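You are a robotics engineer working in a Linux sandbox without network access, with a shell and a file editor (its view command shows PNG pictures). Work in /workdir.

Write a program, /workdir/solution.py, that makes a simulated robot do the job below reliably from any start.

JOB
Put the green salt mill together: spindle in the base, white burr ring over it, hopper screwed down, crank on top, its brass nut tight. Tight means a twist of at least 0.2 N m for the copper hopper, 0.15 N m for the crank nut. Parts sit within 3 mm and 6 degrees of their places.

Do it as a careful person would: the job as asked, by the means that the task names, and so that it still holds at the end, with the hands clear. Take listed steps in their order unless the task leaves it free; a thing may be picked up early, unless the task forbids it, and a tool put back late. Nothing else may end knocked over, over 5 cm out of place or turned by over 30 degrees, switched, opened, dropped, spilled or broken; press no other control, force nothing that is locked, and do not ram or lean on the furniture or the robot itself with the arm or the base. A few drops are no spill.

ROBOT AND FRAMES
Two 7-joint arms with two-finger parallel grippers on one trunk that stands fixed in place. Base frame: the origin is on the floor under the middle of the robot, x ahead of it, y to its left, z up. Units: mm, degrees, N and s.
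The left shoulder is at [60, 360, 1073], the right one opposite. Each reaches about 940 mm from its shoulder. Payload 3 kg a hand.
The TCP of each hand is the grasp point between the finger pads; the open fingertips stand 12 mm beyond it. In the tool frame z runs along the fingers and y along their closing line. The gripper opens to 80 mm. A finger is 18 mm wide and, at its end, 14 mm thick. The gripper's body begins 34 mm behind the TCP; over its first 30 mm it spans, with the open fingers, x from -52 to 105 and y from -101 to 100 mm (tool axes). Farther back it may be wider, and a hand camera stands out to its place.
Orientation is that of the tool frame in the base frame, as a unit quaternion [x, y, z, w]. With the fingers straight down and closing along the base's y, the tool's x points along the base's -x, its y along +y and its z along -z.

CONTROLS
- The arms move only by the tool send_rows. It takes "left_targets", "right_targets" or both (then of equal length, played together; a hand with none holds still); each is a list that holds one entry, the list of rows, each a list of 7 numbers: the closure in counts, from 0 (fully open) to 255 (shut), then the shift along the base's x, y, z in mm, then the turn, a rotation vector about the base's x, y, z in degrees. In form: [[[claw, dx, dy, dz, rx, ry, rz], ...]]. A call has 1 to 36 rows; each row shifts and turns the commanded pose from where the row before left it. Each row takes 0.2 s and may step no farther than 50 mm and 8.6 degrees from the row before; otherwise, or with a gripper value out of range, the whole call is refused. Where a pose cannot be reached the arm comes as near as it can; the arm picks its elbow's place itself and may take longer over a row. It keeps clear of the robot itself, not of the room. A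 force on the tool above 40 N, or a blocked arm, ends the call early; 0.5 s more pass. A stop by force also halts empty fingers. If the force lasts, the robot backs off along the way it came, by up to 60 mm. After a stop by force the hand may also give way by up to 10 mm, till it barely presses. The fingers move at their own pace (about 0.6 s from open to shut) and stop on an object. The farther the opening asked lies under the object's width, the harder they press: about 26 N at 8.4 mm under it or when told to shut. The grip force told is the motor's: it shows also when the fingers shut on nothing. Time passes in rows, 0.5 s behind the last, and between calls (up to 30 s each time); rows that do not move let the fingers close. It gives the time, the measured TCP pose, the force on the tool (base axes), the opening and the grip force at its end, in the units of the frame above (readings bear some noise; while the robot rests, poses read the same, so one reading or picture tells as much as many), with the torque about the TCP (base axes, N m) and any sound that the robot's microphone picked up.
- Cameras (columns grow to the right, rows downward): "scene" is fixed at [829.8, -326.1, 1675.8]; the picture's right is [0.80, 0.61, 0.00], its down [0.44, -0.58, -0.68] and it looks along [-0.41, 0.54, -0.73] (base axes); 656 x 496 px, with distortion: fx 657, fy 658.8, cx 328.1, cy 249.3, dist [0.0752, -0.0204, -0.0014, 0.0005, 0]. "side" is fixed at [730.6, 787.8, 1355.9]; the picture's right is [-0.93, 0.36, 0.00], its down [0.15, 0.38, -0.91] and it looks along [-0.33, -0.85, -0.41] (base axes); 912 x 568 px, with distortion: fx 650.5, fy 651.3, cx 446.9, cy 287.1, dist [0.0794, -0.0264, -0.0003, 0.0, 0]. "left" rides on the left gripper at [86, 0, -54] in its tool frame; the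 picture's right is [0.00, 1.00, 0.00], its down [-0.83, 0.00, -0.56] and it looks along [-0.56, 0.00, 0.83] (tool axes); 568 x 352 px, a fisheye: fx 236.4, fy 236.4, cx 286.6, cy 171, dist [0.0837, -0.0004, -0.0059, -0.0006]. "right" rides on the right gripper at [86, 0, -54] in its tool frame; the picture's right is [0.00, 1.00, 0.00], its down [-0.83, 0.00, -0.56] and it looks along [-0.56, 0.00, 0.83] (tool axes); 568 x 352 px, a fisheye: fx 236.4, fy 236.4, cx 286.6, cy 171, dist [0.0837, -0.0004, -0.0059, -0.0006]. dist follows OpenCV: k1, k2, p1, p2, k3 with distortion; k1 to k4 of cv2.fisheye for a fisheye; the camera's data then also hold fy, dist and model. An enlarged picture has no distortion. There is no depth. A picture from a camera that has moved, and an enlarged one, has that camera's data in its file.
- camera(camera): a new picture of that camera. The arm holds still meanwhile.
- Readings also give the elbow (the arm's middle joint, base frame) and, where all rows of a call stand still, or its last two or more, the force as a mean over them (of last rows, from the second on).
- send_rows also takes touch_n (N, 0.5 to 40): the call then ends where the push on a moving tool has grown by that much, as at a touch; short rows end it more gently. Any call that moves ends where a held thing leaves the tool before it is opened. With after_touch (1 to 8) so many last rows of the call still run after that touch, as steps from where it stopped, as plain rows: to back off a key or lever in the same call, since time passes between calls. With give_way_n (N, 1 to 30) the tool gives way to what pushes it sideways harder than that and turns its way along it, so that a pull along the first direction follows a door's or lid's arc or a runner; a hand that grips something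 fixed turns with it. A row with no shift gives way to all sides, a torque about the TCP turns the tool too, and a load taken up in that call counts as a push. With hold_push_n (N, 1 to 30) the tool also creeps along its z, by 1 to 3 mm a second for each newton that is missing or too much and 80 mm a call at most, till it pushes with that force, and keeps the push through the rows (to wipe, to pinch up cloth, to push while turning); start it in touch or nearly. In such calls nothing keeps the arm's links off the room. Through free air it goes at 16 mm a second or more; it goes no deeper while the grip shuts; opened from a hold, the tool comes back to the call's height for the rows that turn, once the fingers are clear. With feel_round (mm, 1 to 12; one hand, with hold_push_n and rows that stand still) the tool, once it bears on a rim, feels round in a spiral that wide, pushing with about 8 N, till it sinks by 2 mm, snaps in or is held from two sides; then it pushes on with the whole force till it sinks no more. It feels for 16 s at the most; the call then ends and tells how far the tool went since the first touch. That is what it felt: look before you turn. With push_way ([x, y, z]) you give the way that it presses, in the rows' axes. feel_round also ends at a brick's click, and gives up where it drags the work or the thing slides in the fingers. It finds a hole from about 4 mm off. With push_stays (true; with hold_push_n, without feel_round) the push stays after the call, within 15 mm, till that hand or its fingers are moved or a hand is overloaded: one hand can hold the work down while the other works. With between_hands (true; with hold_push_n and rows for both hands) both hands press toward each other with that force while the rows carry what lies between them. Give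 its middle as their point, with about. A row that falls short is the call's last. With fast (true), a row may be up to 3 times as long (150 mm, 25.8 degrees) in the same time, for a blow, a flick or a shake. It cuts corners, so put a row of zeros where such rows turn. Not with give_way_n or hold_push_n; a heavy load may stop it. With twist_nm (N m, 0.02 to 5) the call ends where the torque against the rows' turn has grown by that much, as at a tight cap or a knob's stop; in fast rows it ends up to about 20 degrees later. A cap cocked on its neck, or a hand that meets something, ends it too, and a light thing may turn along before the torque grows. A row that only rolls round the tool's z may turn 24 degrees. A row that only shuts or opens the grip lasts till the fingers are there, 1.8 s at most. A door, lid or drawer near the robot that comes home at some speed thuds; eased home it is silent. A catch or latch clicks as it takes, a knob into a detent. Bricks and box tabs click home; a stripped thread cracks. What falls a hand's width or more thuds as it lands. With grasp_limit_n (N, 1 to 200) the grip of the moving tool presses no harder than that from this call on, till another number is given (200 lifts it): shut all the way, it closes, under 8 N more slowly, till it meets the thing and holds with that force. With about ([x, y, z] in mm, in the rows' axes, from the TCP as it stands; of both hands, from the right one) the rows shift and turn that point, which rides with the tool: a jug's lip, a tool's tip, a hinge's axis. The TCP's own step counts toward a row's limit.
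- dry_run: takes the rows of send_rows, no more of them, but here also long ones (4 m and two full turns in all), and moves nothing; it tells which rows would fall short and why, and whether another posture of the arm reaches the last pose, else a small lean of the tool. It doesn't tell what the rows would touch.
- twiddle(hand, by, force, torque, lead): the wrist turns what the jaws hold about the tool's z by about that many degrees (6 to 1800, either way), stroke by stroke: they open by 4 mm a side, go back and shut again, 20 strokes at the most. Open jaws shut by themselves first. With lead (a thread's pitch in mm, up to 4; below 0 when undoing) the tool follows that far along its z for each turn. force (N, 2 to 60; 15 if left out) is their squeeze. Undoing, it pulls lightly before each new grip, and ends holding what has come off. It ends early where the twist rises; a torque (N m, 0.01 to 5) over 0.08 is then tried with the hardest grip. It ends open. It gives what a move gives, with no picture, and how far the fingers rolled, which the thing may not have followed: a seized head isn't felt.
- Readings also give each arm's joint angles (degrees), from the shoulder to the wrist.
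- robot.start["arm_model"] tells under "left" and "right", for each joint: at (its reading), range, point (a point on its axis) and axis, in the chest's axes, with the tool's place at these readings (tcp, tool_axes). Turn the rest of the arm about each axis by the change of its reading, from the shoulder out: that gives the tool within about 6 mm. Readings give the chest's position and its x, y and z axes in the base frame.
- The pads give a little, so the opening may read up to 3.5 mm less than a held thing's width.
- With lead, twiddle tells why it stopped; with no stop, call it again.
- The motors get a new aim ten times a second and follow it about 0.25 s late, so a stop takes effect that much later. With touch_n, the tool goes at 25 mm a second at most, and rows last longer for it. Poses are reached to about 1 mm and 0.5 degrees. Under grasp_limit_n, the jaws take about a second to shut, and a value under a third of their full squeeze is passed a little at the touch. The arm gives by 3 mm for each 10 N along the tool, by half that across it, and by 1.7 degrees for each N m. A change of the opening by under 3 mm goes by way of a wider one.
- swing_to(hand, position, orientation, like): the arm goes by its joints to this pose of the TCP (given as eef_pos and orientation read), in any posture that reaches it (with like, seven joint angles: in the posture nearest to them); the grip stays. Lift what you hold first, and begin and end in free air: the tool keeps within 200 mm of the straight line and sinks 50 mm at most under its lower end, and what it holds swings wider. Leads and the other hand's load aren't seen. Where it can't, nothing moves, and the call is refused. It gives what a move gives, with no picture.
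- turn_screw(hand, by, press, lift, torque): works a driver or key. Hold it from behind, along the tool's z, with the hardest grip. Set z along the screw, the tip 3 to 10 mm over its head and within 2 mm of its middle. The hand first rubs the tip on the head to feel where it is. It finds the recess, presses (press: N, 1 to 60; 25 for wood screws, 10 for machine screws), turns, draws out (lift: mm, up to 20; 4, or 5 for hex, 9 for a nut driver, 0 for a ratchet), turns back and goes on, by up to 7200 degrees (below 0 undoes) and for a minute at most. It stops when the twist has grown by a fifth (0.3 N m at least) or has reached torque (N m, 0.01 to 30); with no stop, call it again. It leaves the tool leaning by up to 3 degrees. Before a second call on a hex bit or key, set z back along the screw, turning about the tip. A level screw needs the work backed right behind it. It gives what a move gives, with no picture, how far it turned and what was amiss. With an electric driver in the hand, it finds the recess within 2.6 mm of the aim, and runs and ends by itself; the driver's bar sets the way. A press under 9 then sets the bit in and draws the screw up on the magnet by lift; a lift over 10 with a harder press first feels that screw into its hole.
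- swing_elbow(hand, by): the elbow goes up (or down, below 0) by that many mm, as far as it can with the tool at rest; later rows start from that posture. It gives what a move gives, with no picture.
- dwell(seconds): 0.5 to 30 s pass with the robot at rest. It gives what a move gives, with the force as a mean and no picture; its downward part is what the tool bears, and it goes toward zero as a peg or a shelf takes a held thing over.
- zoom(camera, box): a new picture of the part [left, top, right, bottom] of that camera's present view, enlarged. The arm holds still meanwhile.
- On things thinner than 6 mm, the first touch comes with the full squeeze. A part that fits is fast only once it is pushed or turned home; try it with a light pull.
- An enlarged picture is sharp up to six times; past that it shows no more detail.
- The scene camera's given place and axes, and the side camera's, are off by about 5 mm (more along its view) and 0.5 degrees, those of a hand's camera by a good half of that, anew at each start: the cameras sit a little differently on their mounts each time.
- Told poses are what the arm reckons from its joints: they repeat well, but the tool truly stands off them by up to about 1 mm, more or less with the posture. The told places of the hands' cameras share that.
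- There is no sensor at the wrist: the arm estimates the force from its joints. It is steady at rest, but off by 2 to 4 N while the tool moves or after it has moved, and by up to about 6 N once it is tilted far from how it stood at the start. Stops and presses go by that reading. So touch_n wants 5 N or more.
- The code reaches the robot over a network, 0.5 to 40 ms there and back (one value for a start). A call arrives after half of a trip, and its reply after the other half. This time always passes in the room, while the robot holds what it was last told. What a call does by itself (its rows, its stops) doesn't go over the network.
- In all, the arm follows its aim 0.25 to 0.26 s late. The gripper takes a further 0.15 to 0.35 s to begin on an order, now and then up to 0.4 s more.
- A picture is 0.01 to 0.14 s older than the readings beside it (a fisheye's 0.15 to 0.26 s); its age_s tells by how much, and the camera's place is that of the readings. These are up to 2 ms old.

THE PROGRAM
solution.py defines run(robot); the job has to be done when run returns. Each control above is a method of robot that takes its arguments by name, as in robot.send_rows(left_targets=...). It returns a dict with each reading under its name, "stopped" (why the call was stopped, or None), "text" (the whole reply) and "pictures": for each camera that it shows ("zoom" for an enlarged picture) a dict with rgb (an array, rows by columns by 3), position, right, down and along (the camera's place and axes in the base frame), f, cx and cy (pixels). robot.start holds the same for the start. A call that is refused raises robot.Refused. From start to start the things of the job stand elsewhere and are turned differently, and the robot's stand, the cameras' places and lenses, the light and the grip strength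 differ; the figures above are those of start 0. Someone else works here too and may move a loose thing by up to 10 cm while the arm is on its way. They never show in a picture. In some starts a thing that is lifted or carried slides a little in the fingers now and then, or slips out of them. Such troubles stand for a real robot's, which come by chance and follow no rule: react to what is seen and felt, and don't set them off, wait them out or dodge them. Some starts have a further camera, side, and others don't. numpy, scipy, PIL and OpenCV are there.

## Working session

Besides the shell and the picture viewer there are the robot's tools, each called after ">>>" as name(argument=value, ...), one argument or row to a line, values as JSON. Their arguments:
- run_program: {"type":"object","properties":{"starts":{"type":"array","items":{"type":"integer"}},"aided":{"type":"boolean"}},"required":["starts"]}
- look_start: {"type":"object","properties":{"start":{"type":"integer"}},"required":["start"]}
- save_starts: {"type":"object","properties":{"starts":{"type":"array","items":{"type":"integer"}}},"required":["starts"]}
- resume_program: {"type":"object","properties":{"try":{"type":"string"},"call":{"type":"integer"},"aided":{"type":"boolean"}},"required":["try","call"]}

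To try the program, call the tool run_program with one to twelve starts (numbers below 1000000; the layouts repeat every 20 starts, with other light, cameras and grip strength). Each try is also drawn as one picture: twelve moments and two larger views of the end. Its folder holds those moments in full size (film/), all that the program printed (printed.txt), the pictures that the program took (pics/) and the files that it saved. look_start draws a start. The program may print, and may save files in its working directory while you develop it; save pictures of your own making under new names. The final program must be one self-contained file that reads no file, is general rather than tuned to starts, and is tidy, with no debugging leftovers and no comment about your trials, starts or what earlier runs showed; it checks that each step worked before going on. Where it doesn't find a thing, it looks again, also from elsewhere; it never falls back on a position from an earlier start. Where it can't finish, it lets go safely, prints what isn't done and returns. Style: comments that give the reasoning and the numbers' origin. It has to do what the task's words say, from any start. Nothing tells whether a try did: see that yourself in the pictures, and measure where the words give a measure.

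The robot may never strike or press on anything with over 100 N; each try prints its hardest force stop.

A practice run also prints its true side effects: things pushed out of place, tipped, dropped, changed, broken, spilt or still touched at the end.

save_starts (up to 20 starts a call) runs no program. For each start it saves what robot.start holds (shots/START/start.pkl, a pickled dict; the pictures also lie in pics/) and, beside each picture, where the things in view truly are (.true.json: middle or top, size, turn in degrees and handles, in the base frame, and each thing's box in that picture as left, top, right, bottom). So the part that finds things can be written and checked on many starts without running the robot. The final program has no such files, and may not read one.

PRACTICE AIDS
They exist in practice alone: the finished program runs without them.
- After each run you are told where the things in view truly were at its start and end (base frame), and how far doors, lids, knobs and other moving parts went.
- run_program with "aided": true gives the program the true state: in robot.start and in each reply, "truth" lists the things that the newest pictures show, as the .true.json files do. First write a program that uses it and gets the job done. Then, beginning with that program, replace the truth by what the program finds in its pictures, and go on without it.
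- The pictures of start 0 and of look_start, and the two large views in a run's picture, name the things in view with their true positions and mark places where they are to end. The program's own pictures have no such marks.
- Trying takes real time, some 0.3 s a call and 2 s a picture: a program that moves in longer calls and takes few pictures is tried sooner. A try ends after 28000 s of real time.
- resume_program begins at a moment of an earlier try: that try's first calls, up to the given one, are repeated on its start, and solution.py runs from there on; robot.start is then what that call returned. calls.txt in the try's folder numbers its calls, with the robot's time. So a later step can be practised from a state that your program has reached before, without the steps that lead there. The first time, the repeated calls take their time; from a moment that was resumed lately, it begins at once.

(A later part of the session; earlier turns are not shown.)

>>> run_program(
  starts=[24,22,49,50,51,53,55,56,58,59,64,37],
  aided=true,
)

```text
start 24: the program ran to its end; ended at 835 s after 342 calls; force stops 0; side effects: none; picture: runs/057_start24/film.png
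truly, at the start (base frame, mm): salt mill base middle [618.0, -67.0, 953.0], turned -85.0 degrees; burr spindle middle [618.0, 145.0, 976.0], turned -21.0 degrees; burr ring middle [500.0, -11.0, 929.0], turned -110.0 degrees; mill crank middle [545.0, 90.0, 937.0], turned -71.0 degrees; copper hopper middle [615.0, -228.0, 955.0], turned 115.0 degrees; crank nut middle [537.0, -188.0, 926.0], turned -43.0 degrees; spindle block middle [647.0, 75.0, 928.0], turned -90.0 degrees
truly, at the end (base frame, mm): salt mill base middle [618.0, -67.0, 953.0], turned -101.0 degrees; burr spindle middle [619.0, -66.0, 1019.0], turned -18.0 degrees; burr ring middle [619.0, -67.0, 985.0], turned 180.0 degrees; mill crank middle [604.0, -28.0, 1077.0], turned 110.0 degrees; copper hopper middle [618.0, -67.0, 1015.0], turned 48.0 degrees; crank nut middle [618.0, -66.0, 1077.0], turned -107.0 degrees
truly, parts that move: end drawer slides from 0 (shut) to 400 (open) mm: 0 at the start, 0 to 0 on the way, 0 at the end; linen drawer slides from 0 (shut) to 400 (open) mm: 0 at the start, 0 to 0 on the way, 0 at the end
The mill is together.

start 22: the program ran to its end; ended at 934 s after 387 calls; force stops 0; side effects: none; picture: runs/057_start22/film.png
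truly, at the start (base frame, mm): salt mill base middle [488.0, 90.0, 953.0], turned -97.0 degrees; burr spindle middle [434.0, 160.0, 928.0], turned -85.0 degrees; burr ring middle [546.0, -53.0, 929.0], turned 55.0 degrees; mill crank middle [426.0, 271.0, 937.0], turned 86.0 degrees; copper hopper middle [457.0, -93.0, 955.0], turned -55.0 degrees; crank nut middle [569.0, 316.0, 926.0], turned -123.0 degrees; spindle block middle [507.0, 230.0, 928.0], turned -96.0 degrees; dinner plate middle [745.0, 80.0, 930.0], turned -90.0 degrees; cooling rack middle [755.0, 440.0, 927.0], turned -90.0 degrees
truly, at the end (base frame, mm): salt mill base middle [486.0, 89.0, 953.0], turned -111.0 degrees; burr spindle middle [486.0, 89.0, 1019.0], turned 77.0 degrees; burr ring middle [487.0, 89.0, 985.0], turned -141.0 degrees; mill crank middle [483.0, 48.0, 1077.0], turned -95.0 degrees; copper hopper middle [486.0, 89.0, 1015.0], turned -129.0 degrees; crank nut middle [486.0, 88.0, 1077.0], turned 107.0 degrees; spindle block middle [507.0, 230.0, 928.0], turned -96.0 degrees
truly, parts that move: end drawer slides from 0 (shut) to 400 (open) mm: 0 at the start, 0 to 0 on the way, 0 at the end
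spindle: as it is held, the spindle cannot be brought to the mill
crank: the crank is no longer there
The mill is together.

start 49: the program ran to its end; ended at 853 s after 341 calls; force stops 0; side effects: none; picture: runs/057_start49/film.png
truly, at the start (base frame, mm): salt mill base middle [580.0, -27.0, 953.0], turned -82.0 degrees; burr spindle middle [471.0, 150.0, 976.0], turned 176.0 degrees; burr ring middle [496.0, -150.0, 929.0], turned 165.0 degrees; mill crank middle [517.0, 141.0, 937.0], turned -87.0 degrees; copper hopper middle [598.0, -148.0, 955.0], turned 72.0 degrees; crank nut middle [569.0, 190.0, 926.0], turned 85.0 degrees; spindle block middle [597.0, 125.0, 928.0], turned -90.0 degrees
truly, at the end (base frame, mm): salt mill base middle [579.0, -27.0, 953.0], turned -96.0 degrees; burr spindle middle [579.0, -27.0, 1019.0], turned -147.0 degrees; burr ring middle [579.0, -27.0, 985.0], turned 129.0 degrees; mill crank middle [586.0, -68.0, 1077.0], turned -79.0 degrees; copper hopper middle [579.0, -27.0, 1015.0], turned 10.0 degrees; crank nut middle [579.0, -28.0, 1077.0], turned 3.0 degrees
truly, parts that move: end drawer slides from 0 (shut) to 400 (open) mm: 0 at the start, 0 to 0 on the way, 0 at the end; linen drawer slides from 0 (shut) to 400 (open) mm: 0 at the start, 0 to 0 on the way, 0 at the end
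The mill is together.

start 50: the program ran to its end; ended at 277 s after 362 calls; force stops 0; side effects: sm ring is still touched; picture: runs/057_start50/film.png
truly, at the start (base frame, mm): salt mill base middle [581.0, 167.0, 953.0], turned 6.0 degrees; burr spindle middle [490.0, -4.0, 976.0], turned -39.0 degrees; burr ring middle [587.0, 58.0, 929.0], turned 4.0 degrees; mill crank middle [458.0, 172.0, 937.0], turned 138.0 degrees; copper hopper middle [572.0, -14.0, 955.0], turned 97.0 degrees; crank nut middle [498.0, 56.0, 926.0], turned 94.0 degrees; spindle block middle [597.0, 275.0, 928.0], turned -90.0 degrees; dinner plate middle [795.0, 130.0, 930.0], turned -90.0 degrees
truly, at the end (base frame, mm): salt mill base middle [581.0, 167.0, 953.0], turned 6.0 degrees; burr spindle middle [581.0, 167.0, 1018.0], turned -19.0 degrees; burr ring middle [652.0, -12.0, 1115.0], turned -49.0 degrees; mill crank middle [458.0, 172.0, 937.0], turned 138.0 degrees; copper hopper middle [572.0, -14.0, 955.0], turned 97.0 degrees; crank nut middle [498.0, 56.0, 926.0], turned 94.0 degrees; dinner plate middle [795.0, 130.0, 930.0], turned -90.0 degrees; spindle block middle [597.0, 275.0, 928.0], turned -90.0 degrees; kitchen roll middle [995.0, 15.0, 1033.0], turned -90.0 degrees; end drawer middle [625.0, 178.0, 770.0], slid to 0.0 (shut 0.0, open 400.0)
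truly, parts that move: end drawer slides from 0 (shut) to 400 (open) mm: 0 at the start, 0 to 0 on the way, 0 at the end
burr ring: as it is held, the burr ring cannot be brought to the mill
burr ring: as it is held, the burr ring cannot be brought to the mill
burr ring: the right arm fell short of its goal
burr ring: the right hand did not get through: out of reach
burr ring: the right hand did not get through: out of reach
burr ring: the right hand did not get through: out of reach
burr ring: the right hand did not get through: out of reach
burr ring: the right hand did not get through: out of reach
burr ring: the right hand did not get through: out of reach
burr ring: the right hand did not get through: out of reach
burr ring: the right hand did not get through: out of reach
burr ring: the right hand did not get through: out of reach
Gave up: the burr ring could not be mounted. Not done: burr ring, hopper, crank, nut
While withdrawing: the right hand did not get through: out of reach
While withdrawing: the right hand did not get through: out of reach
While withdrawing: the right hand did not get through: out of reach

start 51: the program ran to its end; ended at 831 s after 366 calls; force stops 0; side effects: none; picture: runs/057_start51/film.png
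truly, at the start (base frame, mm): salt mill base middle [573.0, -7.0, 953.0], turned -159.0 degrees; burr spindle middle [464.0, -78.0, 976.0], turned -77.0 degrees; burr ring middle [457.0, -160.0, 929.0], turned 65.0 degrees; mill crank middle [528.0, 196.0, 937.0], turned 15.0 degrees; copper hopper middle [597.0, -132.0, 955.0], turned 164.0 degrees; crank nut middle [455.0, -8.0, 926.0], turned 20.0 degrees; spindle block middle [597.0, 125.0, 928.0], turned -90.0 degrees; dinner plate middle [795.0, -20.0, 930.0], turned -90.0 degrees; cooling rack middle [805.0, 340.0, 927.0], turned -90.0 degrees; end drawer middle [625.0, 28.0, 770.0], slid to 0.0 (shut 0.0, open 400.0)
truly, at the end (base frame, mm): salt mill base middle [573.0, -6.0, 953.0], turned -171.0 degrees; burr spindle middle [573.0, -7.0, 1019.0], turned -145.0 degrees; burr ring middle [573.0, -6.0, 985.0], turned 30.0 degrees; mill crank middle [582.0, -47.0, 1077.0], turned -77.0 degrees; copper hopper middle [573.0, -6.0, 1015.0], turned 91.0 degrees; crank nut middle [573.0, -7.0, 1077.0], turned 156.0 degrees
truly, parts that move: end drawer slides from 0 (shut) to 400 (open) mm: 0 at the start, 0 to 0 on the way, 0 at the end; linen drawer slides from 0 (shut) to 400 (open) mm: 0 at the start, 0 to 0 on the way, 0 at the end
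The mill is together.

start 53: the program ran to its end; ended at 851 s after 337 calls; force stops 0; side effects: none; picture: runs/057_start53/film.png
truly, at the start (base frame, mm): salt mill base middle [437.0, 92.0, 953.0], turned -80.0 degrees; burr spindle middle [510.0, -92.0, 976.0], turned 36.0 degrees; burr ring middle [414.0, -13.0, 929.0], turned 103.0 degrees; mill crank middle [383.0, 220.0, 937.0], turned -140.0 degrees; copper hopper middle [482.0, -25.0, 955.0], turned -90.0 degrees; crank nut middle [340.0, 32.0, 926.0], turned -111.0 degrees; spindle block middle [497.0, 225.0, 928.0], turned -90.0 degrees; cooling rack middle [705.0, 440.0, 927.0], turned -90.0 degrees; dinner plate middle [695.0, 80.0, 930.0], turned -90.0 degrees; kitchen roll middle [895.0, -35.0, 1033.0], turned -90.0 degrees; sponge middle [920.0, 130.0, 934.0]
truly, at the end (base frame, mm): salt mill base middle [437.0, 92.0, 953.0], turned -89.0 degrees; burr spindle middle [437.0, 92.0, 1019.0], turned -9.0 degrees; burr ring middle [437.0, 92.0, 985.0], turned 166.0 degrees; mill crank middle [458.0, 56.0, 1077.0], turned -61.0 degrees; copper hopper middle [437.0, 92.0, 1015.0], turned -149.0 degrees; crank nut middle [438.0, 92.0, 1077.0], turned 21.0 degrees; spindle block middle [497.0, 225.0, 928.0], turned -90.0 degrees
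crank: the crank is no longer there
The mill is together.

start 55: the program ran to its end; ended at 878 s after 370 calls; force stops 0; side effects: none; picture: runs/057_start55/film.png
truly, at the start (base frame, mm): salt mill base middle [500.0, -11.0, 953.0], turned 0.0 degrees; burr spindle middle [606.0, 197.0, 976.0], turned -36.0 degrees; burr ring middle [616.0, -17.0, 929.0], turned -101.0 degrees; mill crank middle [499.0, 123.0, 937.0], turned -165.0 degrees; copper hopper middle [582.0, -132.0, 955.0], turned -5.0 degrees; crank nut middle [478.0, -193.0, 926.0], turned 100.0 degrees; spindle block middle [597.0, 125.0, 928.0], turned -90.0 degrees; dinner plate middle [795.0, -20.0, 930.0], turned -90.0 degrees
truly, at the end (base frame, mm): salt mill base middle [500.0, -10.0, 953.0], turned -14.0 degrees; burr spindle middle [500.0, -10.0, 1019.0], turned -19.0 degrees; burr ring middle [500.0, -10.0, 985.0], turned 35.0 degrees; mill crank middle [487.0, 29.0, 1077.0], turned 109.0 degrees; copper hopper middle [500.0, -10.0, 1015.0], turned -85.0 degrees; crank nut middle [500.0, -10.0, 1077.0], turned 41.0 degrees
truly, parts that move: end drawer slides from 0 (shut) to 400 (open) mm: 0 at the start, 0 to 0 on the way, 0 at the end; linen drawer slides from 0 (shut) to 400 (open) mm: 0 at the start, 0 to 0 on the way, 0 at the end
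The mill is together.

start 56: the program ran to its end; ended at 990 s after 470 calls; force stops 0; side effects: none; picture: runs/057_start56/film.png
truly, at the start (base frame, mm): salt mill base middle [517.0, 103.0, 953.0], turned -93.0 degrees; burr spindle middle [396.0, 106.0, 976.0], turned -178.0 degrees; burr ring middle [539.0, -27.0, 929.0], turned 146.0 degrees; mill crank middle [388.0, 237.0, 937.0], turned 75.0 degrees; copper hopper middle [458.0, -9.0, 955.0], turned 175.0 degrees; crank nut middle [478.0, 236.0, 926.0], turned -178.0 degrees; spindle block middle [547.0, 225.0, 928.0], turned -90.0 degrees; cooling rack middle [755.0, 440.0, 927.0], turned -90.0 degrees; kitchen roll middle [945.0, -35.0, 1033.0], turned -90.0 degrees; dinner plate middle [745.0, 80.0, 930.0], turned -90.0 degrees
truly, at the end (base frame, mm): salt mill base middle [514.0, 102.0, 953.0], turned -105.0 degrees; burr spindle middle [514.0, 102.0, 1019.0], turned 137.0 degrees; burr ring middle [514.0, 102.0, 985.0], turned -30.0 degrees; mill crank middle [510.0, 61.0, 1077.0], turned -95.0 degrees; copper hopper middle [514.0, 102.0, 1015.0], turned 107.0 degrees; crank nut middle [514.0, 101.0, 1077.0], turned 14.0 degrees
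truly, parts that move: end drawer slides from 0 (shut) to 400 (open) mm: 0 at the start, 0 to 0 on the way, 0 at the end; linen drawer slides from 0 (shut) to 400 (open) mm: 0 at the start, 0 to 0 on the way, 0 at the end
spindle: the spindle slipped out of the fingers
spindle: the spindle is not on the mill
spindle: the spindle caught 4 mm above its place
The mill is together.

start 58: the program ran to its end; ended at 854 s after 366 calls; force stops 0; side effects: none; picture: runs/057_start58/film.png
truly, at the start (base frame, mm): salt mill base middle [465.0, 92.0, 953.0], turned 114.0 degrees; burr spindle middle [603.0, 93.0, 976.0], turned -106.0 degrees; burr ring middle [479.0, -47.0, 929.0], turned -78.0 degrees; mill crank middle [542.0, 304.0, 937.0], turned -156.0 degrees; copper hopper middle [600.0, -65.0, 955.0], turned -156.0 degrees; crank nut middle [513.0, -109.0, 926.0], turned 85.0 degrees; spindle block middle [597.0, 175.0, 928.0], turned -90.0 degrees; cooling rack middle [805.0, 390.0, 927.0], turned -90.0 degrees; dinner plate middle [795.0, 30.0, 930.0], turned -90.0 degrees; kitchen roll middle [995.0, -85.0, 1033.0], turned -90.0 degrees; end drawer middle [625.0, 78.0, 770.0], slid to 0.0 (shut 0.0, open 400.0)
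truly, at the end (base frame, mm): salt mill base middle [465.0, 93.0, 953.0], turned 99.0 degrees; burr spindle middle [465.0, 94.0, 1019.0], turned 167.0 degrees; burr ring middle [464.0, 94.0, 985.0], turned -48.0 degrees; mill crank middle [447.0, 131.0, 1077.0], turned 115.0 degrees; copper hopper middle [465.0, 93.0, 1015.0], turned 126.0 degrees; crank nut middle [465.0, 94.0, 1077.0], turned -73.0 degrees
truly, parts that move: end drawer slides from 0 (shut) to 400 (open) mm: 0 at the start, 0 to 0 on the way, 0 at the end
crank: the crank is no longer there
The mill is together.

start 59: the program ran to its end; ended at 860 s after 388 calls; force stops 0; side effects: none; picture: runs/057_start59/film.png
truly, at the start (base frame, mm): salt mill base middle [512.0, -9.0, 953.0], turned -96.0 degrees; burr spindle middle [471.0, 118.0, 976.0], turned -21.0 degrees; burr ring middle [390.0, 27.0, 929.0], turned -161.0 degrees; mill crank middle [414.0, 121.0, 937.0], turned 81.0 degrees; copper hopper middle [533.0, -152.0, 955.0], turned -96.0 degrees; crank nut middle [414.0, -101.0, 926.0], turned 34.0 degrees; spindle block middle [547.0, 125.0, 928.0], turned -90.0 degrees; cooling rack middle [755.0, 340.0, 927.0], turned -90.0 degrees; dinner plate middle [745.0, -20.0, 930.0], turned -90.0 degrees; kitchen roll middle [945.0, -135.0, 1033.0], turned -90.0 degrees
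truly, at the end (base frame, mm): salt mill base middle [511.0, -9.0, 953.0], turned -104.0 degrees; burr spindle middle [512.0, -9.0, 1019.0], turned 42.0 degrees; burr ring middle [512.0, -9.0, 985.0], turned -141.0 degrees; mill crank middle [498.0, 30.0, 1077.0], turned 110.0 degrees; copper hopper middle [511.0, -9.0, 1015.0], turned -162.0 degrees; crank nut middle [511.0, -8.0, 1077.0], turned 13.0 degrees
truly, parts that move: end drawer slides from 0 (shut) to 400 (open) mm: 0 at the start, 0 to 0 on the way, 0 at the end
nut: the nut is no longer there
The mill is together.

start 64: the program ran to its end; ended at 904 s after 380 calls; force stops 0; side effects: none; picture: runs/057_start64/film.png
truly, at the start (base frame, mm): salt mill base middle [618.0, -67.0, 953.0], turned -85.0 degrees; burr spindle middle [618.0, 145.0, 976.0], turned -21.0 degrees; burr ring middle [500.0, -11.0, 929.0], turned -110.0 degrees; mill crank middle [545.0, 90.0, 937.0], turned -71.0 degrees; copper hopper middle [614.0, -228.0, 955.0], turned 115.0 degrees; crank nut middle [537.0, -188.0, 926.0], turned -43.0 degrees; spindle block middle [647.0, 75.0, 928.0], turned -90.0 degrees
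truly, at the end (base frame, mm): salt mill base middle [618.0, -67.0, 953.0], turned -97.0 degrees; burr spindle middle [618.0, -66.0, 1019.0], turned 43.0 degrees; burr ring middle [619.0, -67.0, 985.0], turned -175.0 degrees; mill crank middle [604.0, -28.0, 1077.0], turned 111.0 degrees; copper hopper middle [618.0, -67.0, 1015.0], turned 43.0 degrees; crank nut middle [618.0, -66.0, 1077.0], turned -47.0 degrees
truly, parts that move: end drawer slides from 0 (shut) to 400 (open) mm: 0 at the start, 0 to 0 on the way, 0 at the end; linen drawer slides from 0 (shut) to 400 (open) mm: 0 at the start, 0 to 0 on the way, 0 at the end
hopper: the hopper is no longer there
The mill is together.

start 37: the program ran to its end; ended at 857 s after 353 calls; force stops 0; side effects: none; picture: runs/057_start37/film.png
truly, at the start (base frame, mm): salt mill base middle [507.0, 100.0, 953.0], turned -90.0 degrees; burr spindle middle [445.0, 160.0, 928.0], turned -70.0 degrees; burr ring middle [437.0, 5.0, 929.0], turned 86.0 degrees; mill crank middle [443.0, 291.0, 937.0], turned 126.0 degrees; copper hopper middle [549.0, -33.0, 955.0], turned -34.0 degrees; crank nut middle [416.0, 125.0, 926.0], turned 70.0 degrees; spindle block middle [549.0, 226.0, 928.0], turned -89.0 degrees; cooling rack middle [755.0, 440.0, 927.0], turned -90.0 degrees; dinner plate middle [745.0, 80.0, 930.0], turned -90.0 degrees; kitchen roll middle [945.0, -35.0, 1033.0], turned -90.0 degrees
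truly, at the end (base frame, mm): salt mill base middle [506.0, 100.0, 953.0], turned -96.0 degrees; burr spindle middle [506.0, 99.0, 1019.0], turned -15.0 degrees; burr ring middle [507.0, 100.0, 985.0], turned 125.0 degrees; mill crank middle [523.0, 62.0, 1077.0], turned -67.0 degrees; copper hopper middle [506.0, 100.0, 1015.0], turned -102.0 degrees; crank nut middle [507.0, 99.0, 1077.0], turned -84.0 degrees
truly, parts that move: end drawer slides from 0 (shut) to 400 (open) mm: 0 at the start, 0 to 0 on the way, 0 at the end; linen drawer slides from 0 (shut) to 400 (open) mm: 0 at the start, 0 to 0 on the way, 0 at the end
The mill is together.
```

```bash
cd /workdir; grep -v -E "fit#.*(review|recognise)" runs/057_start50/log.txt | awk '/mount burr/{p=1} p' | sed -n 1,60p | cut -c1-330
```

```text
[118.9 cpu 42] mount burr ring
[118.9 cpu 42] pick burr ring
[118.9 cpu 42] plan_grasp burr ring
    -> left [587.6, 57.4, 942.5] yaw -120 tilt 20
[131.7 cpu 45] plan_grasp burr ring
    -> right [586.2, 57.5, 940.7] yaw 120 tilt -20
    [151.3] right send_rows {'touch_n': 10} -> [586.3, 58.9, 975.7] yaw 120 tilt 20 w=80.1 gf=0.0 F=[0.5, -1.5, 0.3] Tz=-0.02 | 
    fit#24 see_loose RING [586.5, 57.7, 917.6] ax[0.0, 0.0] up yaw-24.3 s=0.80 moved [-0.3, 1.3, 0.2]
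    fit#25 see_loose RING [586.5, 57.7, 939.6] ax[-0.0, -0.0] down yaw-24.3 s=0.57 moved [0.0, -0.0, 0.2]
    [155.9] right send_rows {'touch_n': 10} -> [585.8, 59.2, 957.6] yaw 120 tilt 20 w=56.1 gf=0.0 F=[-0.7, -1.4, 1.6] Tz=0.01 | 
    [160.9] right send_rows {'touch_n': 7} -> [585.7, 58.2, 943.9] yaw 120 tilt 20 w=56.1 gf=0.0 F=[1.1, -0.8, 1.1] Tz=0.01 | 
    [162.2] right send_rows {'touch_n': 7} -> [585.6, 58.9, 941.1] yaw 120 tilt 20 w=56.1 gf=0.1 F=[0.4, -1.1, 0.6] Tz=-0.04 | 
    [163.7] right send_rows {'grasp_limit_n': 200} -> [585.6, 58.9, 941.1] yaw 120 tilt 20 w=39.2 gf=31.4 F=[1.2, -0.7, 0.0] Tz=-0.08 | 
    [164.8] right send_rows {'touch_n': 10} -> [585.6, 58.5, 956.1] yaw 120 tilt 20 w=40.0 gf=0.1 F=[0.9, -2.4, -1.4] Tz=-0.23 | 
[164.8 cpu 48] insert right
!! burr ring: as it is held, the burr ring cannot be brought to the mill
[164.8 cpu 48] recover
[171.7 cpu 48] pick burr ring
[171.7 cpu 48] plan_grasp burr ring
    -> right [585.9, 58.5, 940.8] yaw 120 tilt -20
    truth [('ring', [586.0, 57.0, 929.0], 6.0, 0)]
[185.5 cpu 52] plan_grasp burr ring
    -> right [586.1, 58.1, 940.7] yaw 120 tilt -20
    [205.7] right send_rows {'touch_n': 10} -> [585.6, 58.8, 975.8] yaw 120 tilt 20 w=80.1 gf=0.2 F=[0.8, -2.6, 1.3] Tz=-0.05 | 
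    fit#31 see_loose RING [585.9, 57.5, 917.5] ax[-0.0, -0.0] up yaw-24.3 s=0.80 moved [-0.8, 0.4, 0.1]
    fit#32 see_loose RING [585.9, 57.5, 939.5] ax[0.0, 0.0] down yaw-24.3 s=0.56 moved [0.0, -0.0, 0.1]
    [210.3] right send_rows {'touch_n': 10} -> [585.2, 58.2, 957.9] yaw 120 tilt 20 w=56.1 gf=0.0 F=[2.5, -1.3, -0.9] Tz=-0.05 | 
    [212.9] right send_rows {'touch_n': 7} -> [585.4, 58.5, 944.0] yaw 120 tilt 20 w=56.1 gf=0.1 F=[1.4, -1.7, 0.5] Tz=-0.04 | 
    [214.0] right send_rows {'touch_n': 7} -> [585.4, 58.2, 940.9] yaw 120 tilt 20 w=56.1 gf=0.1 F=[1.0, -1.1, -0.1] Tz=0.08 | 
    [216.0] right send_rows {'grasp_limit_n': 200} -> [585.2, 58.1, 940.7] yaw 120 tilt 20 w=38.9 gf=31.2 F=[1.3, 1.2, 0.0] Tz=-0.14 | 
    [217.1] right send_rows {'touch_n': 10} -> [585.2, 57.7, 955.5] yaw 120 tilt 20 w=38.9 gf=31.7 F=[0.3, -0.9, -2.0] Tz=-0.05 | 
[217.1 cpu 54] insert right
!! burr ring: as it is held, the burr ring cannot be brought to the mill
[217.1 cpu 54] recover
[226.9 cpu 54] put_down right
[226.9 cpu 54] see_held right
    truth [('ring', [587.0, 56.0, 1116.0], 7.0, 0)]
    fit#33 see_held RING [586.1, 56.4, 1104.1] ax[-0.3, 0.2] up yaw-24.3 s=0.81 moved [-0.0, -0.8, 0.1]
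    fit#34 see_held RING [586.1, 56.4, 1104.1] ax[-0.3, 0.2] up yaw-24.3 s=0.81 moved [-0.0, -0.0, -0.0]
    fit#35 see_held RING [586.1, 56.4, 1104.1] ax[-0.3, 0.2] up yaw-24.3 s=0.82 moved [-0.1, -0.8, 7.4]
    fit#36 see_held RING [586.1, 56.4, 1104.1] ax[-0.3, 0.2] up yaw-24.3 s=0.81 moved [-0.0, 0.0, -0.0]
    held [-6.4, 0.1, 22.3] ax[19.8, -0.0] down yaw-37.1
  HELD ring true-est [1.0, -0.4, 0.9] true-prior [1.0, -1.2, 1.0] tilt true 0 est 0.3
!! burr ring: the right arm fell short of its goal
[232.3 cpu 55] recover
[233.6 cpu 55] put_down right
[233.6 cpu 55] see_held right
    truth [('ring', [651.0, -5.0, 1114.0], -46.0, 1)]
    fit#37 see_held RING [650.8, -4.6, 1103.1] ax[-0.0, -1.2] up yaw-80.4 s=0.80 moved [-0.1, -0.2, -0.3]
    fit#38 see_held RING [650.8, -4.6, 1103.1] ax[-0.0, -1.2] up yaw-80.4 s=0.80 moved [0.0, 0.0, -0.0]
    fit#39 see_held RING [650.8, -4.6, 1103.1] ax[-0.0, -1.2] up yaw-80.4 s=0.80 moved [-0.1, -0.2, 7.1]
    fit#40 see_held RING [650.8, -4.6, 1103.1] ax[-0.0, -1.2] up yaw-80.4 s=0.80 moved [-0.0, 0.0, -0.0]
    held [-6.3, 0.2, 22.6] ax[20.4, -0.1] down yaw-37.2
  HELD ring true-est [0.2, -0.2, -0.1] true-prior [0.1, -0.4, -0.3] tilt true 1 est 1.2
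    [235.6] right send_rows {'touch_n': 10} -> [651.9, -4.5, 1126.3] yaw 64 tilt 19 w=38.5 gf=30.5 F=[0.3, -1.7, 0.1] Tz=-0.1 | 
!! burr ring: the right hand did not get through: out of reach
[235.6 cpu 57] recover
[238.2 cpu 57] put_down right
[238.2 cpu 57] see_held right
    truth [('ring', [651.0, -7.0, 1116.0], -46.0, 1)]
```

View /workdir/runs/057_start50/film.png

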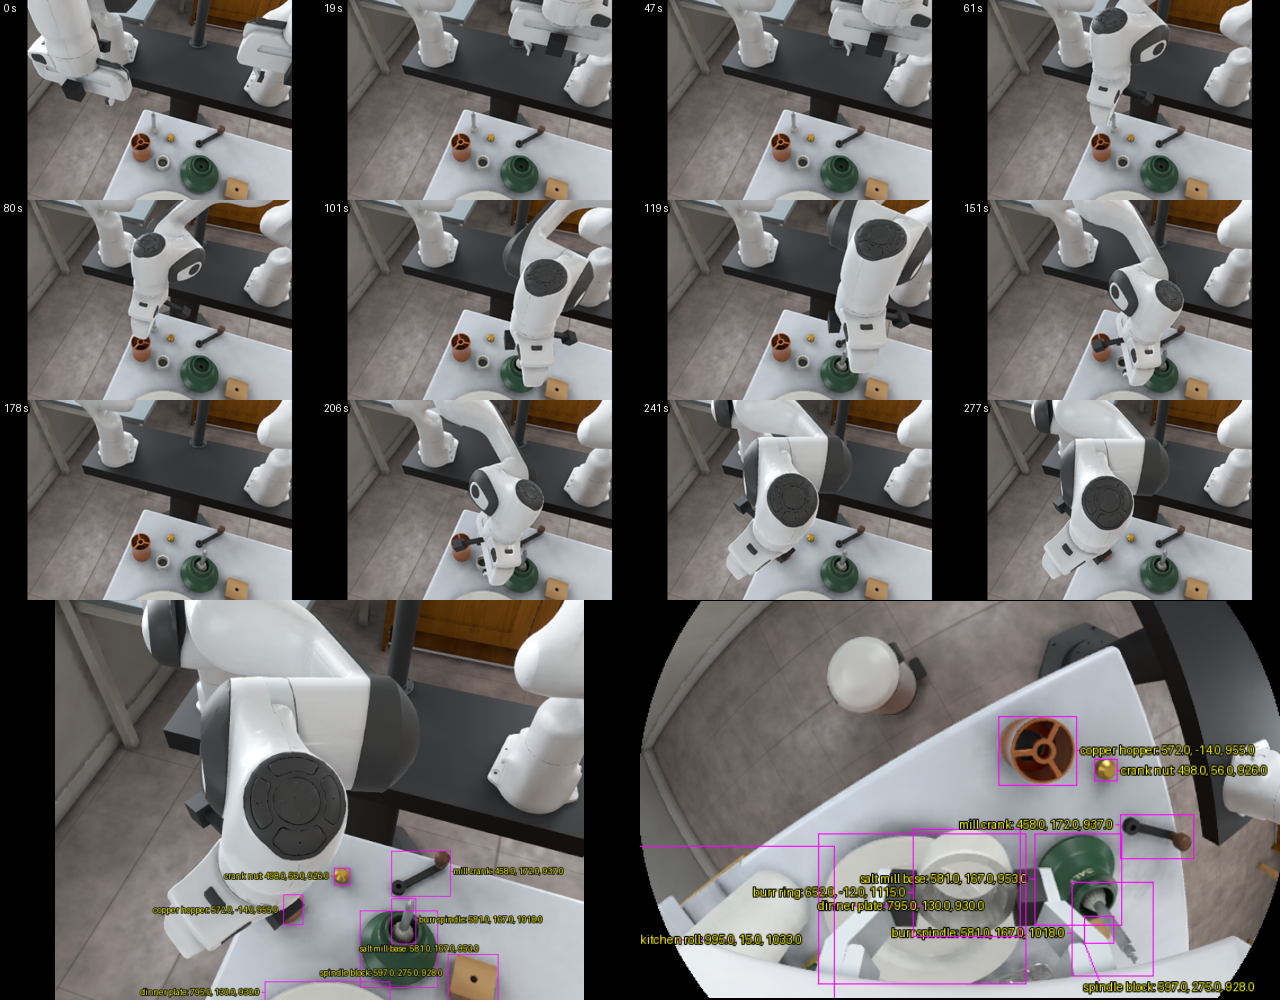

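```bash
cd /workdir && grep -v -E "fit#.*(review|recognise)" runs/057_start56/log.txt | awk '/mount burr/{exit} /insert/{p=1} p' | cut -c1-260 | head -90
```

```text
[76.2 cpu 42] insert left
    [83.1] left send_rows {} -> [501.4, 101.7, 1112.8] yaw -77 tilt 0 w=0.0 gf=17.8 F=[1.2, 0.1, -0.6] Tz=0.0 | heard: thud / stopped in row 8 (left hand): the held thing left the tool; the commanded pose is now the measured one
!! spindle: the spindle slipped out of the fingers
[83.1 cpu 42] recover
[88.4 cpu 42] check_seat spindle
    truth [('spindle', [439.0, 190.0, 928.0], -50.0, 96), ('crank', [387.0, 238.0, 937.0], 74.0, 0), ('nut', [477.0, 237.0, 926.0], -179.0, 0)]
    fit#15 see_mill BASE [516.7, 102.3, 917.6] ax[0.0, 0.0] up yaw89.9 s=0.69 moved [0.6, -0.8, -0.6]
    fit#16 see_rider SPINDLE [516.0, 103.6, 960.3] ax[0.0, 0.0] up yaw0.0 s=-0.00 moved [-0.7, 1.4, -5.3]
    fit#17 see_rider SPINDLE [530.5, 78.9, 994.0] ax[-23.1, 24.0] up yaw0.0 s=0.09 moved [13.8, -23.3, 23.5]
    fit#18 see_mill BASE [517.0, 102.6, 917.6] ax[0.0, 0.0] up yaw89.9 s=0.70 moved [0.3, 0.3, -0.0]
    fit#19 see_rider SPINDLE [515.9, 104.1, 959.9] ax[0.0, 0.0] up yaw0.0 s=-0.01 moved [-1.1, 1.5, -5.7]
    fit#20 see_rider SPINDLE [526.3, 79.8, 989.7] ax[-16.7, 24.5] up yaw0.2 s=0.09 moved [9.4, -22.7, 19.2]
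    fit#21 see_mill BASE [516.3, 102.9, 917.6] ax[0.0, 0.0] up yaw89.9 s=0.69 moved [-0.7, 0.4, 0.1]
    fit#22 see_rider SPINDLE [518.0, 101.2, 970.8] ax[0.0, 0.0] up yaw0.0 s=0.02 moved [1.7, -1.7, 5.2]
    fit#23 see_rider SPINDLE [496.2, 84.7, 988.1] ax[21.2, 31.7] up yaw-3.7 s=0.15 moved [-20.1, -18.3, 17.4]
!! spindle: the spindle is not on the mill
[102.9 cpu 45] recover
[102.9 cpu 45] pick spindle
[102.9 cpu 45] go_to_lookout
    cand spindle tilt (96.1,): [(0.54, [390.0, 159.0])] 7.8s
    ident spindle [390.6, 158.9, 933.9] ax[57.7, 31.6] side yaw121.8 s=0.59 TRUE 96
[110.0 cpu 57] plan_grasp spindle
    -> left [438.3, 190.5, 934.2] yaw 82 tilt -42
[130.2 cpu 60] plan_grasp spindle
    -> left [438.0, 191.0, 934.2] yaw 82 tilt -42
    [141.2] left send_rows {'touch_n': 10} -> [438.9, 189.7, 980.3] yaw 81 tilt 42 w=80.2 gf=0.2 F=[0.4, -0.3, -0.7] Tz=0.13 | 
    fit#30 see_loose SPINDLE [390.0, 159.5, 933.2] ax[57.6, 31.7] side yaw121.9 s=0.61 moved [-0.3, 0.2, -0.6]
    [145.4] left send_rows {'touch_n': 10} -> [437.5, 191.0, 965.1] yaw 82 tilt 42 w=55.9 gf=0.0 F=[0.1, -0.4, 0.4] Tz=-0.04 | 
    [148.9] left send_rows {'touch_n': 7} -> [437.8, 191.4, 937.1] yaw 82 tilt 42 w=55.9 gf=0.2 F=[-0.5, 0.3, 0.7] Tz=-0.07 | 
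    [150.2] left send_rows {'touch_n': 7} -> [438.0, 191.3, 933.7] yaw 82 tilt 42 w=55.9 gf=0.0 F=[-0.1, 0.3, 0.6] Tz=0.07 | 
    [151.9] left send_rows {'grasp_limit_n': 200} -> [438.1, 191.3, 933.9] yaw 82 tilt 42 w=11.4 gf=22.9 F=[-0.2, 0.5, 0.5] Tz=0.01 | 
    [153.0] left send_rows {'touch_n': 10} -> [437.5, 191.3, 948.4] yaw 82 tilt 42 w=11.4 gf=22.4 F=[0.4, -0.1, -1.4] Tz=-0.34 | 
[153.0 cpu 63] insert left
    [166.0] left send_rows {'touch_n': 10} -> [498.8, 143.9, 1075.7] yaw -67 tilt 57 w=11.4 gf=23.2 F=[-0.5, 1.2, -1.7] Tz=-0.04 | 
[166.0 cpu 63] see_held left
    truth [('spindle', [502.0, 138.0, 1070.0], 156.0, 3), ('nut', [469.0, 250.0, 926.0], 156.0, 0)]
    fit#31 see_held SPINDLE [501.3, 138.0, 1019.2] ax[0.1, 0.2] up yaw30.3 s=0.27 moved [-1.1, 0.2, 1.1]
    fit#32 see_held SPINDLE [501.5, 137.4, 1019.2] ax[0.2, 0.3] up yaw30.3 s=0.27 moved [0.1, -0.5, 0.0]
    fit#33 see_held SPINDLE [503.3, 133.6, 1012.3] ax[-1.2, 3.2] up yaw30.3 s=0.65 moved [0.9, -4.1, 4.4]
    fit#34 see_held SPINDLE [503.2, 133.7, 1012.3] ax[-1.2, 3.2] up yaw30.3 s=0.66 moved [-0.1, 0.1, -0.0]
    held [47.7, -0.2, 43.6] ax[-54.1, 0.3] down yaw85.7
  HELD spindle true-est [-0.1, 1.1, -0.6] true-prior [-0.3, 0.1, -6.5] tilt true 3 est 3.4
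    fit#35 see_mill BASE [517.0, 102.2, 917.8] ax[0.0, 0.0] up yaw89.9 s=0.81 moved [-0.2, -0.9, 0.2]
    [170.5] left send_rows {'touch_n': 10} -> [514.4, 108.4, 1076.2] yaw -67 tilt 54 w=11.4 gf=22.8 F=[-0.4, -0.1, -1.3] Tz=-0.1 | 
    [172.4] left send_rows {'touch_n': 10} -> [514.7, 108.7, 1044.7] yaw -67 tilt 54 w=11.4 gf=23.0 F=[0.1, -0.6, -1.7] Tz=-0.06 | 
    [182.1] left send_rows {'touch_n': 6} -> [513.9, 108.7, 1027.8] yaw -67 tilt 54 w=11.4 gf=23.3 F=[1.1, -0.3, 0.3] Tz=-0.06 | stopped in row 14 (left hand): the force on the tool changed by as much as was asked; the commanded pose now lies on the row's line
    [185.1] left send_rows {'touch_n': 12} -> [513.9, 109.2, 1027.8] yaw -67 tilt 54 w=11.4 gf=23.0 F=[0.9, -0.1, 0.7] Tz=-0.08 | stopped in row 5 (left hand): the force on the tool changed by as much as was asked; the commanded pose now lies on the row's line
    [187.1] left send_rows {'touch_n': 10} -> [514.2, 109.1, 1031.1] yaw -67 tilt 54 w=11.4 gf=23.0 F=[0.4, -0.3, -1.4] Tz=-0.23 | 
    [187.8] left send_rows {'touch_n': 10} -> [514.6, 107.3, 1030.6] yaw -67 tilt 53 w=11.4 gf=22.9 F=[-0.5, 1.5, -1.9] Tz=-0.16 | 
    [190.8] left send_rows {'touch_n': 6} -> [514.5, 106.9, 1028.4] yaw -67 tilt 54 w=11.4 gf=23.6 F=[0.4, 0.7, -0.8] Tz=-0.12 | stopped in row 6 (left hand): the force on the tool changed by as much as was asked; the commanded pose now lies on the row's line,
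    [193.7] left send_rows {'touch_n': 12} -> [514.6, 107.1, 1028.3] yaw -67 tilt 54 w=11.4 gf=23.1 F=[-0.2, 1.0, -0.5] Tz=-0.03 | stopped in row 5 (left hand): the force on the tool changed by as much as was asked; the commanded pose now lies on the row's lin
    [195.8] left send_rows {'touch_n': 10} -> [515.0, 106.7, 1030.9] yaw -67 tilt 54 w=11.4 gf=23.4 F=[-0.2, 1.8, -1.8] Tz=-0.28 | 
    [196.5] left send_rows {'touch_n': 10} -> [513.2, 109.9, 1031.2] yaw -67 tilt 54 w=11.4 gf=23.1 F=[-0.6, -1.3, -1.8] Tz=-0.09 | 
    [209.2] left send_rows {'touch_n': 6} -> [513.6, 111.1, 1028.1] yaw -67 tilt 54 w=11.4 gf=22.5 F=[-0.8, 0.0, -0.1] Tz=0.09 | stopped in row 6 (left hand): the force on the tool changed by as much as was asked; the commanded pose now lies on the row's line,
    [212.2] left send_rows {'touch_n': 12} -> [513.3, 111.2, 1027.9] yaw -67 tilt 54 w=11.4 gf=23.1 F=[0.7, -3.4, -0.1] Tz=0.04 | stopped in row 5 (left hand): the force on the tool changed by as much as was asked; the commanded pose now lies on the row's line
    [214.3] left send_rows {'touch_n': 10} -> [513.7, 110.8, 1030.9] yaw -67 tilt 54 w=11.4 gf=23.1 F=[0.4, -0.6, -1.5] Tz=-0.18 | 
    [215.0] left send_rows {'touch_n': 10} -> [514.8, 109.9, 1030.5] yaw -67 tilt 53 w=11.4 gf=22.9 F=[-2.9, -0.5, 0.5] Tz=-0.29 | 
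    [220.4] left send_rows {'touch_n': 6} -> [515.8, 109.1, 1027.9] yaw -67 tilt 54 w=11.4 gf=23.0 F=[-3.3, -0.6, 0.7] Tz=-0.23 | stopped in row 6 (left hand): the force on the tool changed by as much as was asked; the commanded pose now lies on the row's line
    [223.4] left send_rows {'touch_n': 12} -> [515.2, 109.5, 1027.8] yaw -67 tilt 54 w=11.4 gf=22.6 F=[-4.3, -0.5, 1.1] Tz=-0.06 | stopped in row 5 (left hand): the force on the tool changed by as much as was asked; the commanded pose now lies on the row's lin
    [225.4] left send_rows {'touch_n': 10} -> [516.3, 109.0, 1028.8] yaw -67 tilt 54 w=11.8 gf=22.7 F=[-5.7, -2.5, -3.6] Tz=-0.15 | 
    [226.2] left send_rows {'touch_n': 10} -> [513.8, 109.1, 1032.6] yaw -67 tilt 54 w=11.4 gf=22.9 F=[-1.2, -0.8, -1.1] Tz=-0.11 | 
    [238.8] left send_rows {'touch_n': 6} -> [512.4, 108.0, 1028.0] yaw -67 tilt 54 w=11.4 gf=23.2 F=[3.5, 2.0, -0.9] Tz=-0.12 | stopped in row 5 (left hand): the force on the tool changed by as much as was asked; the commanded pose now lies on the row's line,
    [241.8] left send_rows {'touch_n': 12} -> [512.9, 108.3, 1027.9] yaw -67 tilt 54 w=11.4 gf=22.2 F=[2.7, 2.7, 0.0] Tz=-0.03 | stopped in row 5 (left hand): the force on the tool changed by as much as was asked; the commanded pose now lies on the row's line,
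    [243.8] left send_rows {'touch_n': 10} -> [511.6, 107.8, 1030.2] yaw -67 tilt 54 w=11.8 gf=23.4 F=[6.3, 3.5, -3.7] Tz=-0.2 | 
    [244.6] left send_rows {'touch_n': 10} -> [514.4, 104.4, 1030.6] yaw -67 tilt 54 w=11.4 gf=22.8 F=[2.6, 3.4, -0.9] Tz=-0.26 | 
    [257.2] left send_rows {'touch_n': 6} -> [515.6, 104.8, 1029.0] yaw -67 tilt 54 w=11.4 gf=22.6 F=[-0.7, -1.7, -0.7] Tz=0.04 | stopped in row 5 (left hand): the force on the tool changed by as much as was asked; the commanded pose now lies on the row's line
    [260.2] left send_rows {'touch_n': 12} -> [515.4, 105.2, 1028.9] yaw -67 tilt 54 w=11.4 gf=23.3 F=[-1.3, 0.2, 0.4] Tz=0.02 | stopped in row 6 (left hand): the force on the tool changed by as much as was asked; the commanded pose now lies on the row's line,
    [262.2] left send_rows {'touch_n': 10} -> [515.5, 104.9, 1031.6] yaw -66 tilt 54 w=11.4 gf=22.4 F=[0.1, 0.6, -1.9] Tz=-0.23 | 
    [263.2] left send_rows {'touch_n': 10} -> [512.7, 112.7, 1031.7] yaw -67 tilt 54 w=11.8 gf=22.8 F=[0.6, -1.8, -1.1] Tz=-0.17 | 
    [268.7] left send_rows {'touch_n': 6} -> [512.5, 112.6, 1028.6] yaw -67 tilt 54 w=11.4 gf=22.7 F=[1.0, -0.3, -0.1] Tz=0.05 | stopped in row 6 (left hand): the force on the tool changed by as much as was asked; the commanded pose now lies on the row's line,
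    [271.7] left send_rows {'touch_n': 12} -> [512.5, 112.9, 1028.6] yaw -67 tilt 54 w=11.4 gf=23.3 F=[0.5, -0.6, 0.5] Tz=0.11 | stopped in row 6 (left hand): the force on the tool changed by as much as was asked; the commanded pose now lies on the row's line,
    [273.8] left send_rows {'touch_n': 10} -> [512.0, 112.3, 1031.4] yaw -67 tilt 54 w=11.4 gf=22.9 F=[2.6, -0.2, -1.7] Tz=-0.24 | 
!! spindle: the spindle caught 4 mm above its place
[273.8 cpu 64] recover
[278.4 cpu 64] insert left
    [280.6] left send_rows {'touch_n': 10} -> [499.2, 142.5, 1082.4] yaw -67 tilt 54 w=11.4 gf=23.6 F=[0.3, -0.5, -1.1] Tz=0.14 | 
[280.6 cpu 64] see_held left
    truth [('spindle', [502.0, 136.0, 1073.0], 157.0, 3)]
    fit#36 see_held SPINDLE [502.5, 135.5, 1017.2] ax[-0.2, -0.4] up yaw30.5 s=0.37 moved [0.4, -0.5, -1.2]
    fit#37 see_held SPINDLE [502.7, 135.6, 1016.5] ax[-0.3, -0.4] up yaw30.5 s=0.42 moved [0.2, 0.1, -0.7]
    fit#38 see_held SPINDLE [504.2, 131.8, 1015.6] ax[-1.6, 3.0] up yaw30.5 s=0.67 moved [2.1, -4.2, 7.4]
    fit#39 see_held SPINDLE [504.2, 131.8, 1015.6] ax[-1.6, 3.0] up yaw30.5 s=0.67 moved [0.0, 0.1, 0.0]
    held [47.2, 0.0, 49.0] ax[-50.4, 0.1] down yaw85.5
  HELD spindle true-est [-0.6, 1.1, -0.8] true-prior [-0.2, 0.3, -3.7] tilt true 3 est 3.4
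    fit#40 see_mill BASE [516.6, 102.1, 917.9] ax[0.0, 0.0] up yaw89.9 s=0.81 moved [-0.3, -0.1, 0.2]
    [285.5] left send_rows {'touch_n': 10} -> [512.6, 109.1, 1082.3] yaw -67 tilt 50 w=11.4 gf=23.5 F=[0.6, -0.5, -1.7] Tz=-0.26 | 
    [287.4] left send_rows {'touch_n': 10} -> [512.9, 109.2, 1048.2] yaw -67 tilt 50 w=11.4 gf=23.1 F=[0.2, -0.9, -1.2] Tz=-0.05 | 
    [302.4] left send_rows {'touch_n': 6} -> [513.1, 109.5, 1028.4] yaw -67 tilt 50 w=11.4 gf=23.3 F=[1.4, -0.2, 0.1] Tz=-0.03 | stopped in row 16 (left hand): the force on the tool changed by as much as was asked; the commanded pose now lies on the row's line
[305.1 cpu 66] check_seat spindle
    [311.2] left send_rows {'touch_n': 10} -> [516.5, 101.7, 1147.5] yaw -67 tilt 0 w=27.4 gf=0.0 F=[0.8, 1.1, -0.4] Tz=0.04 | 
```

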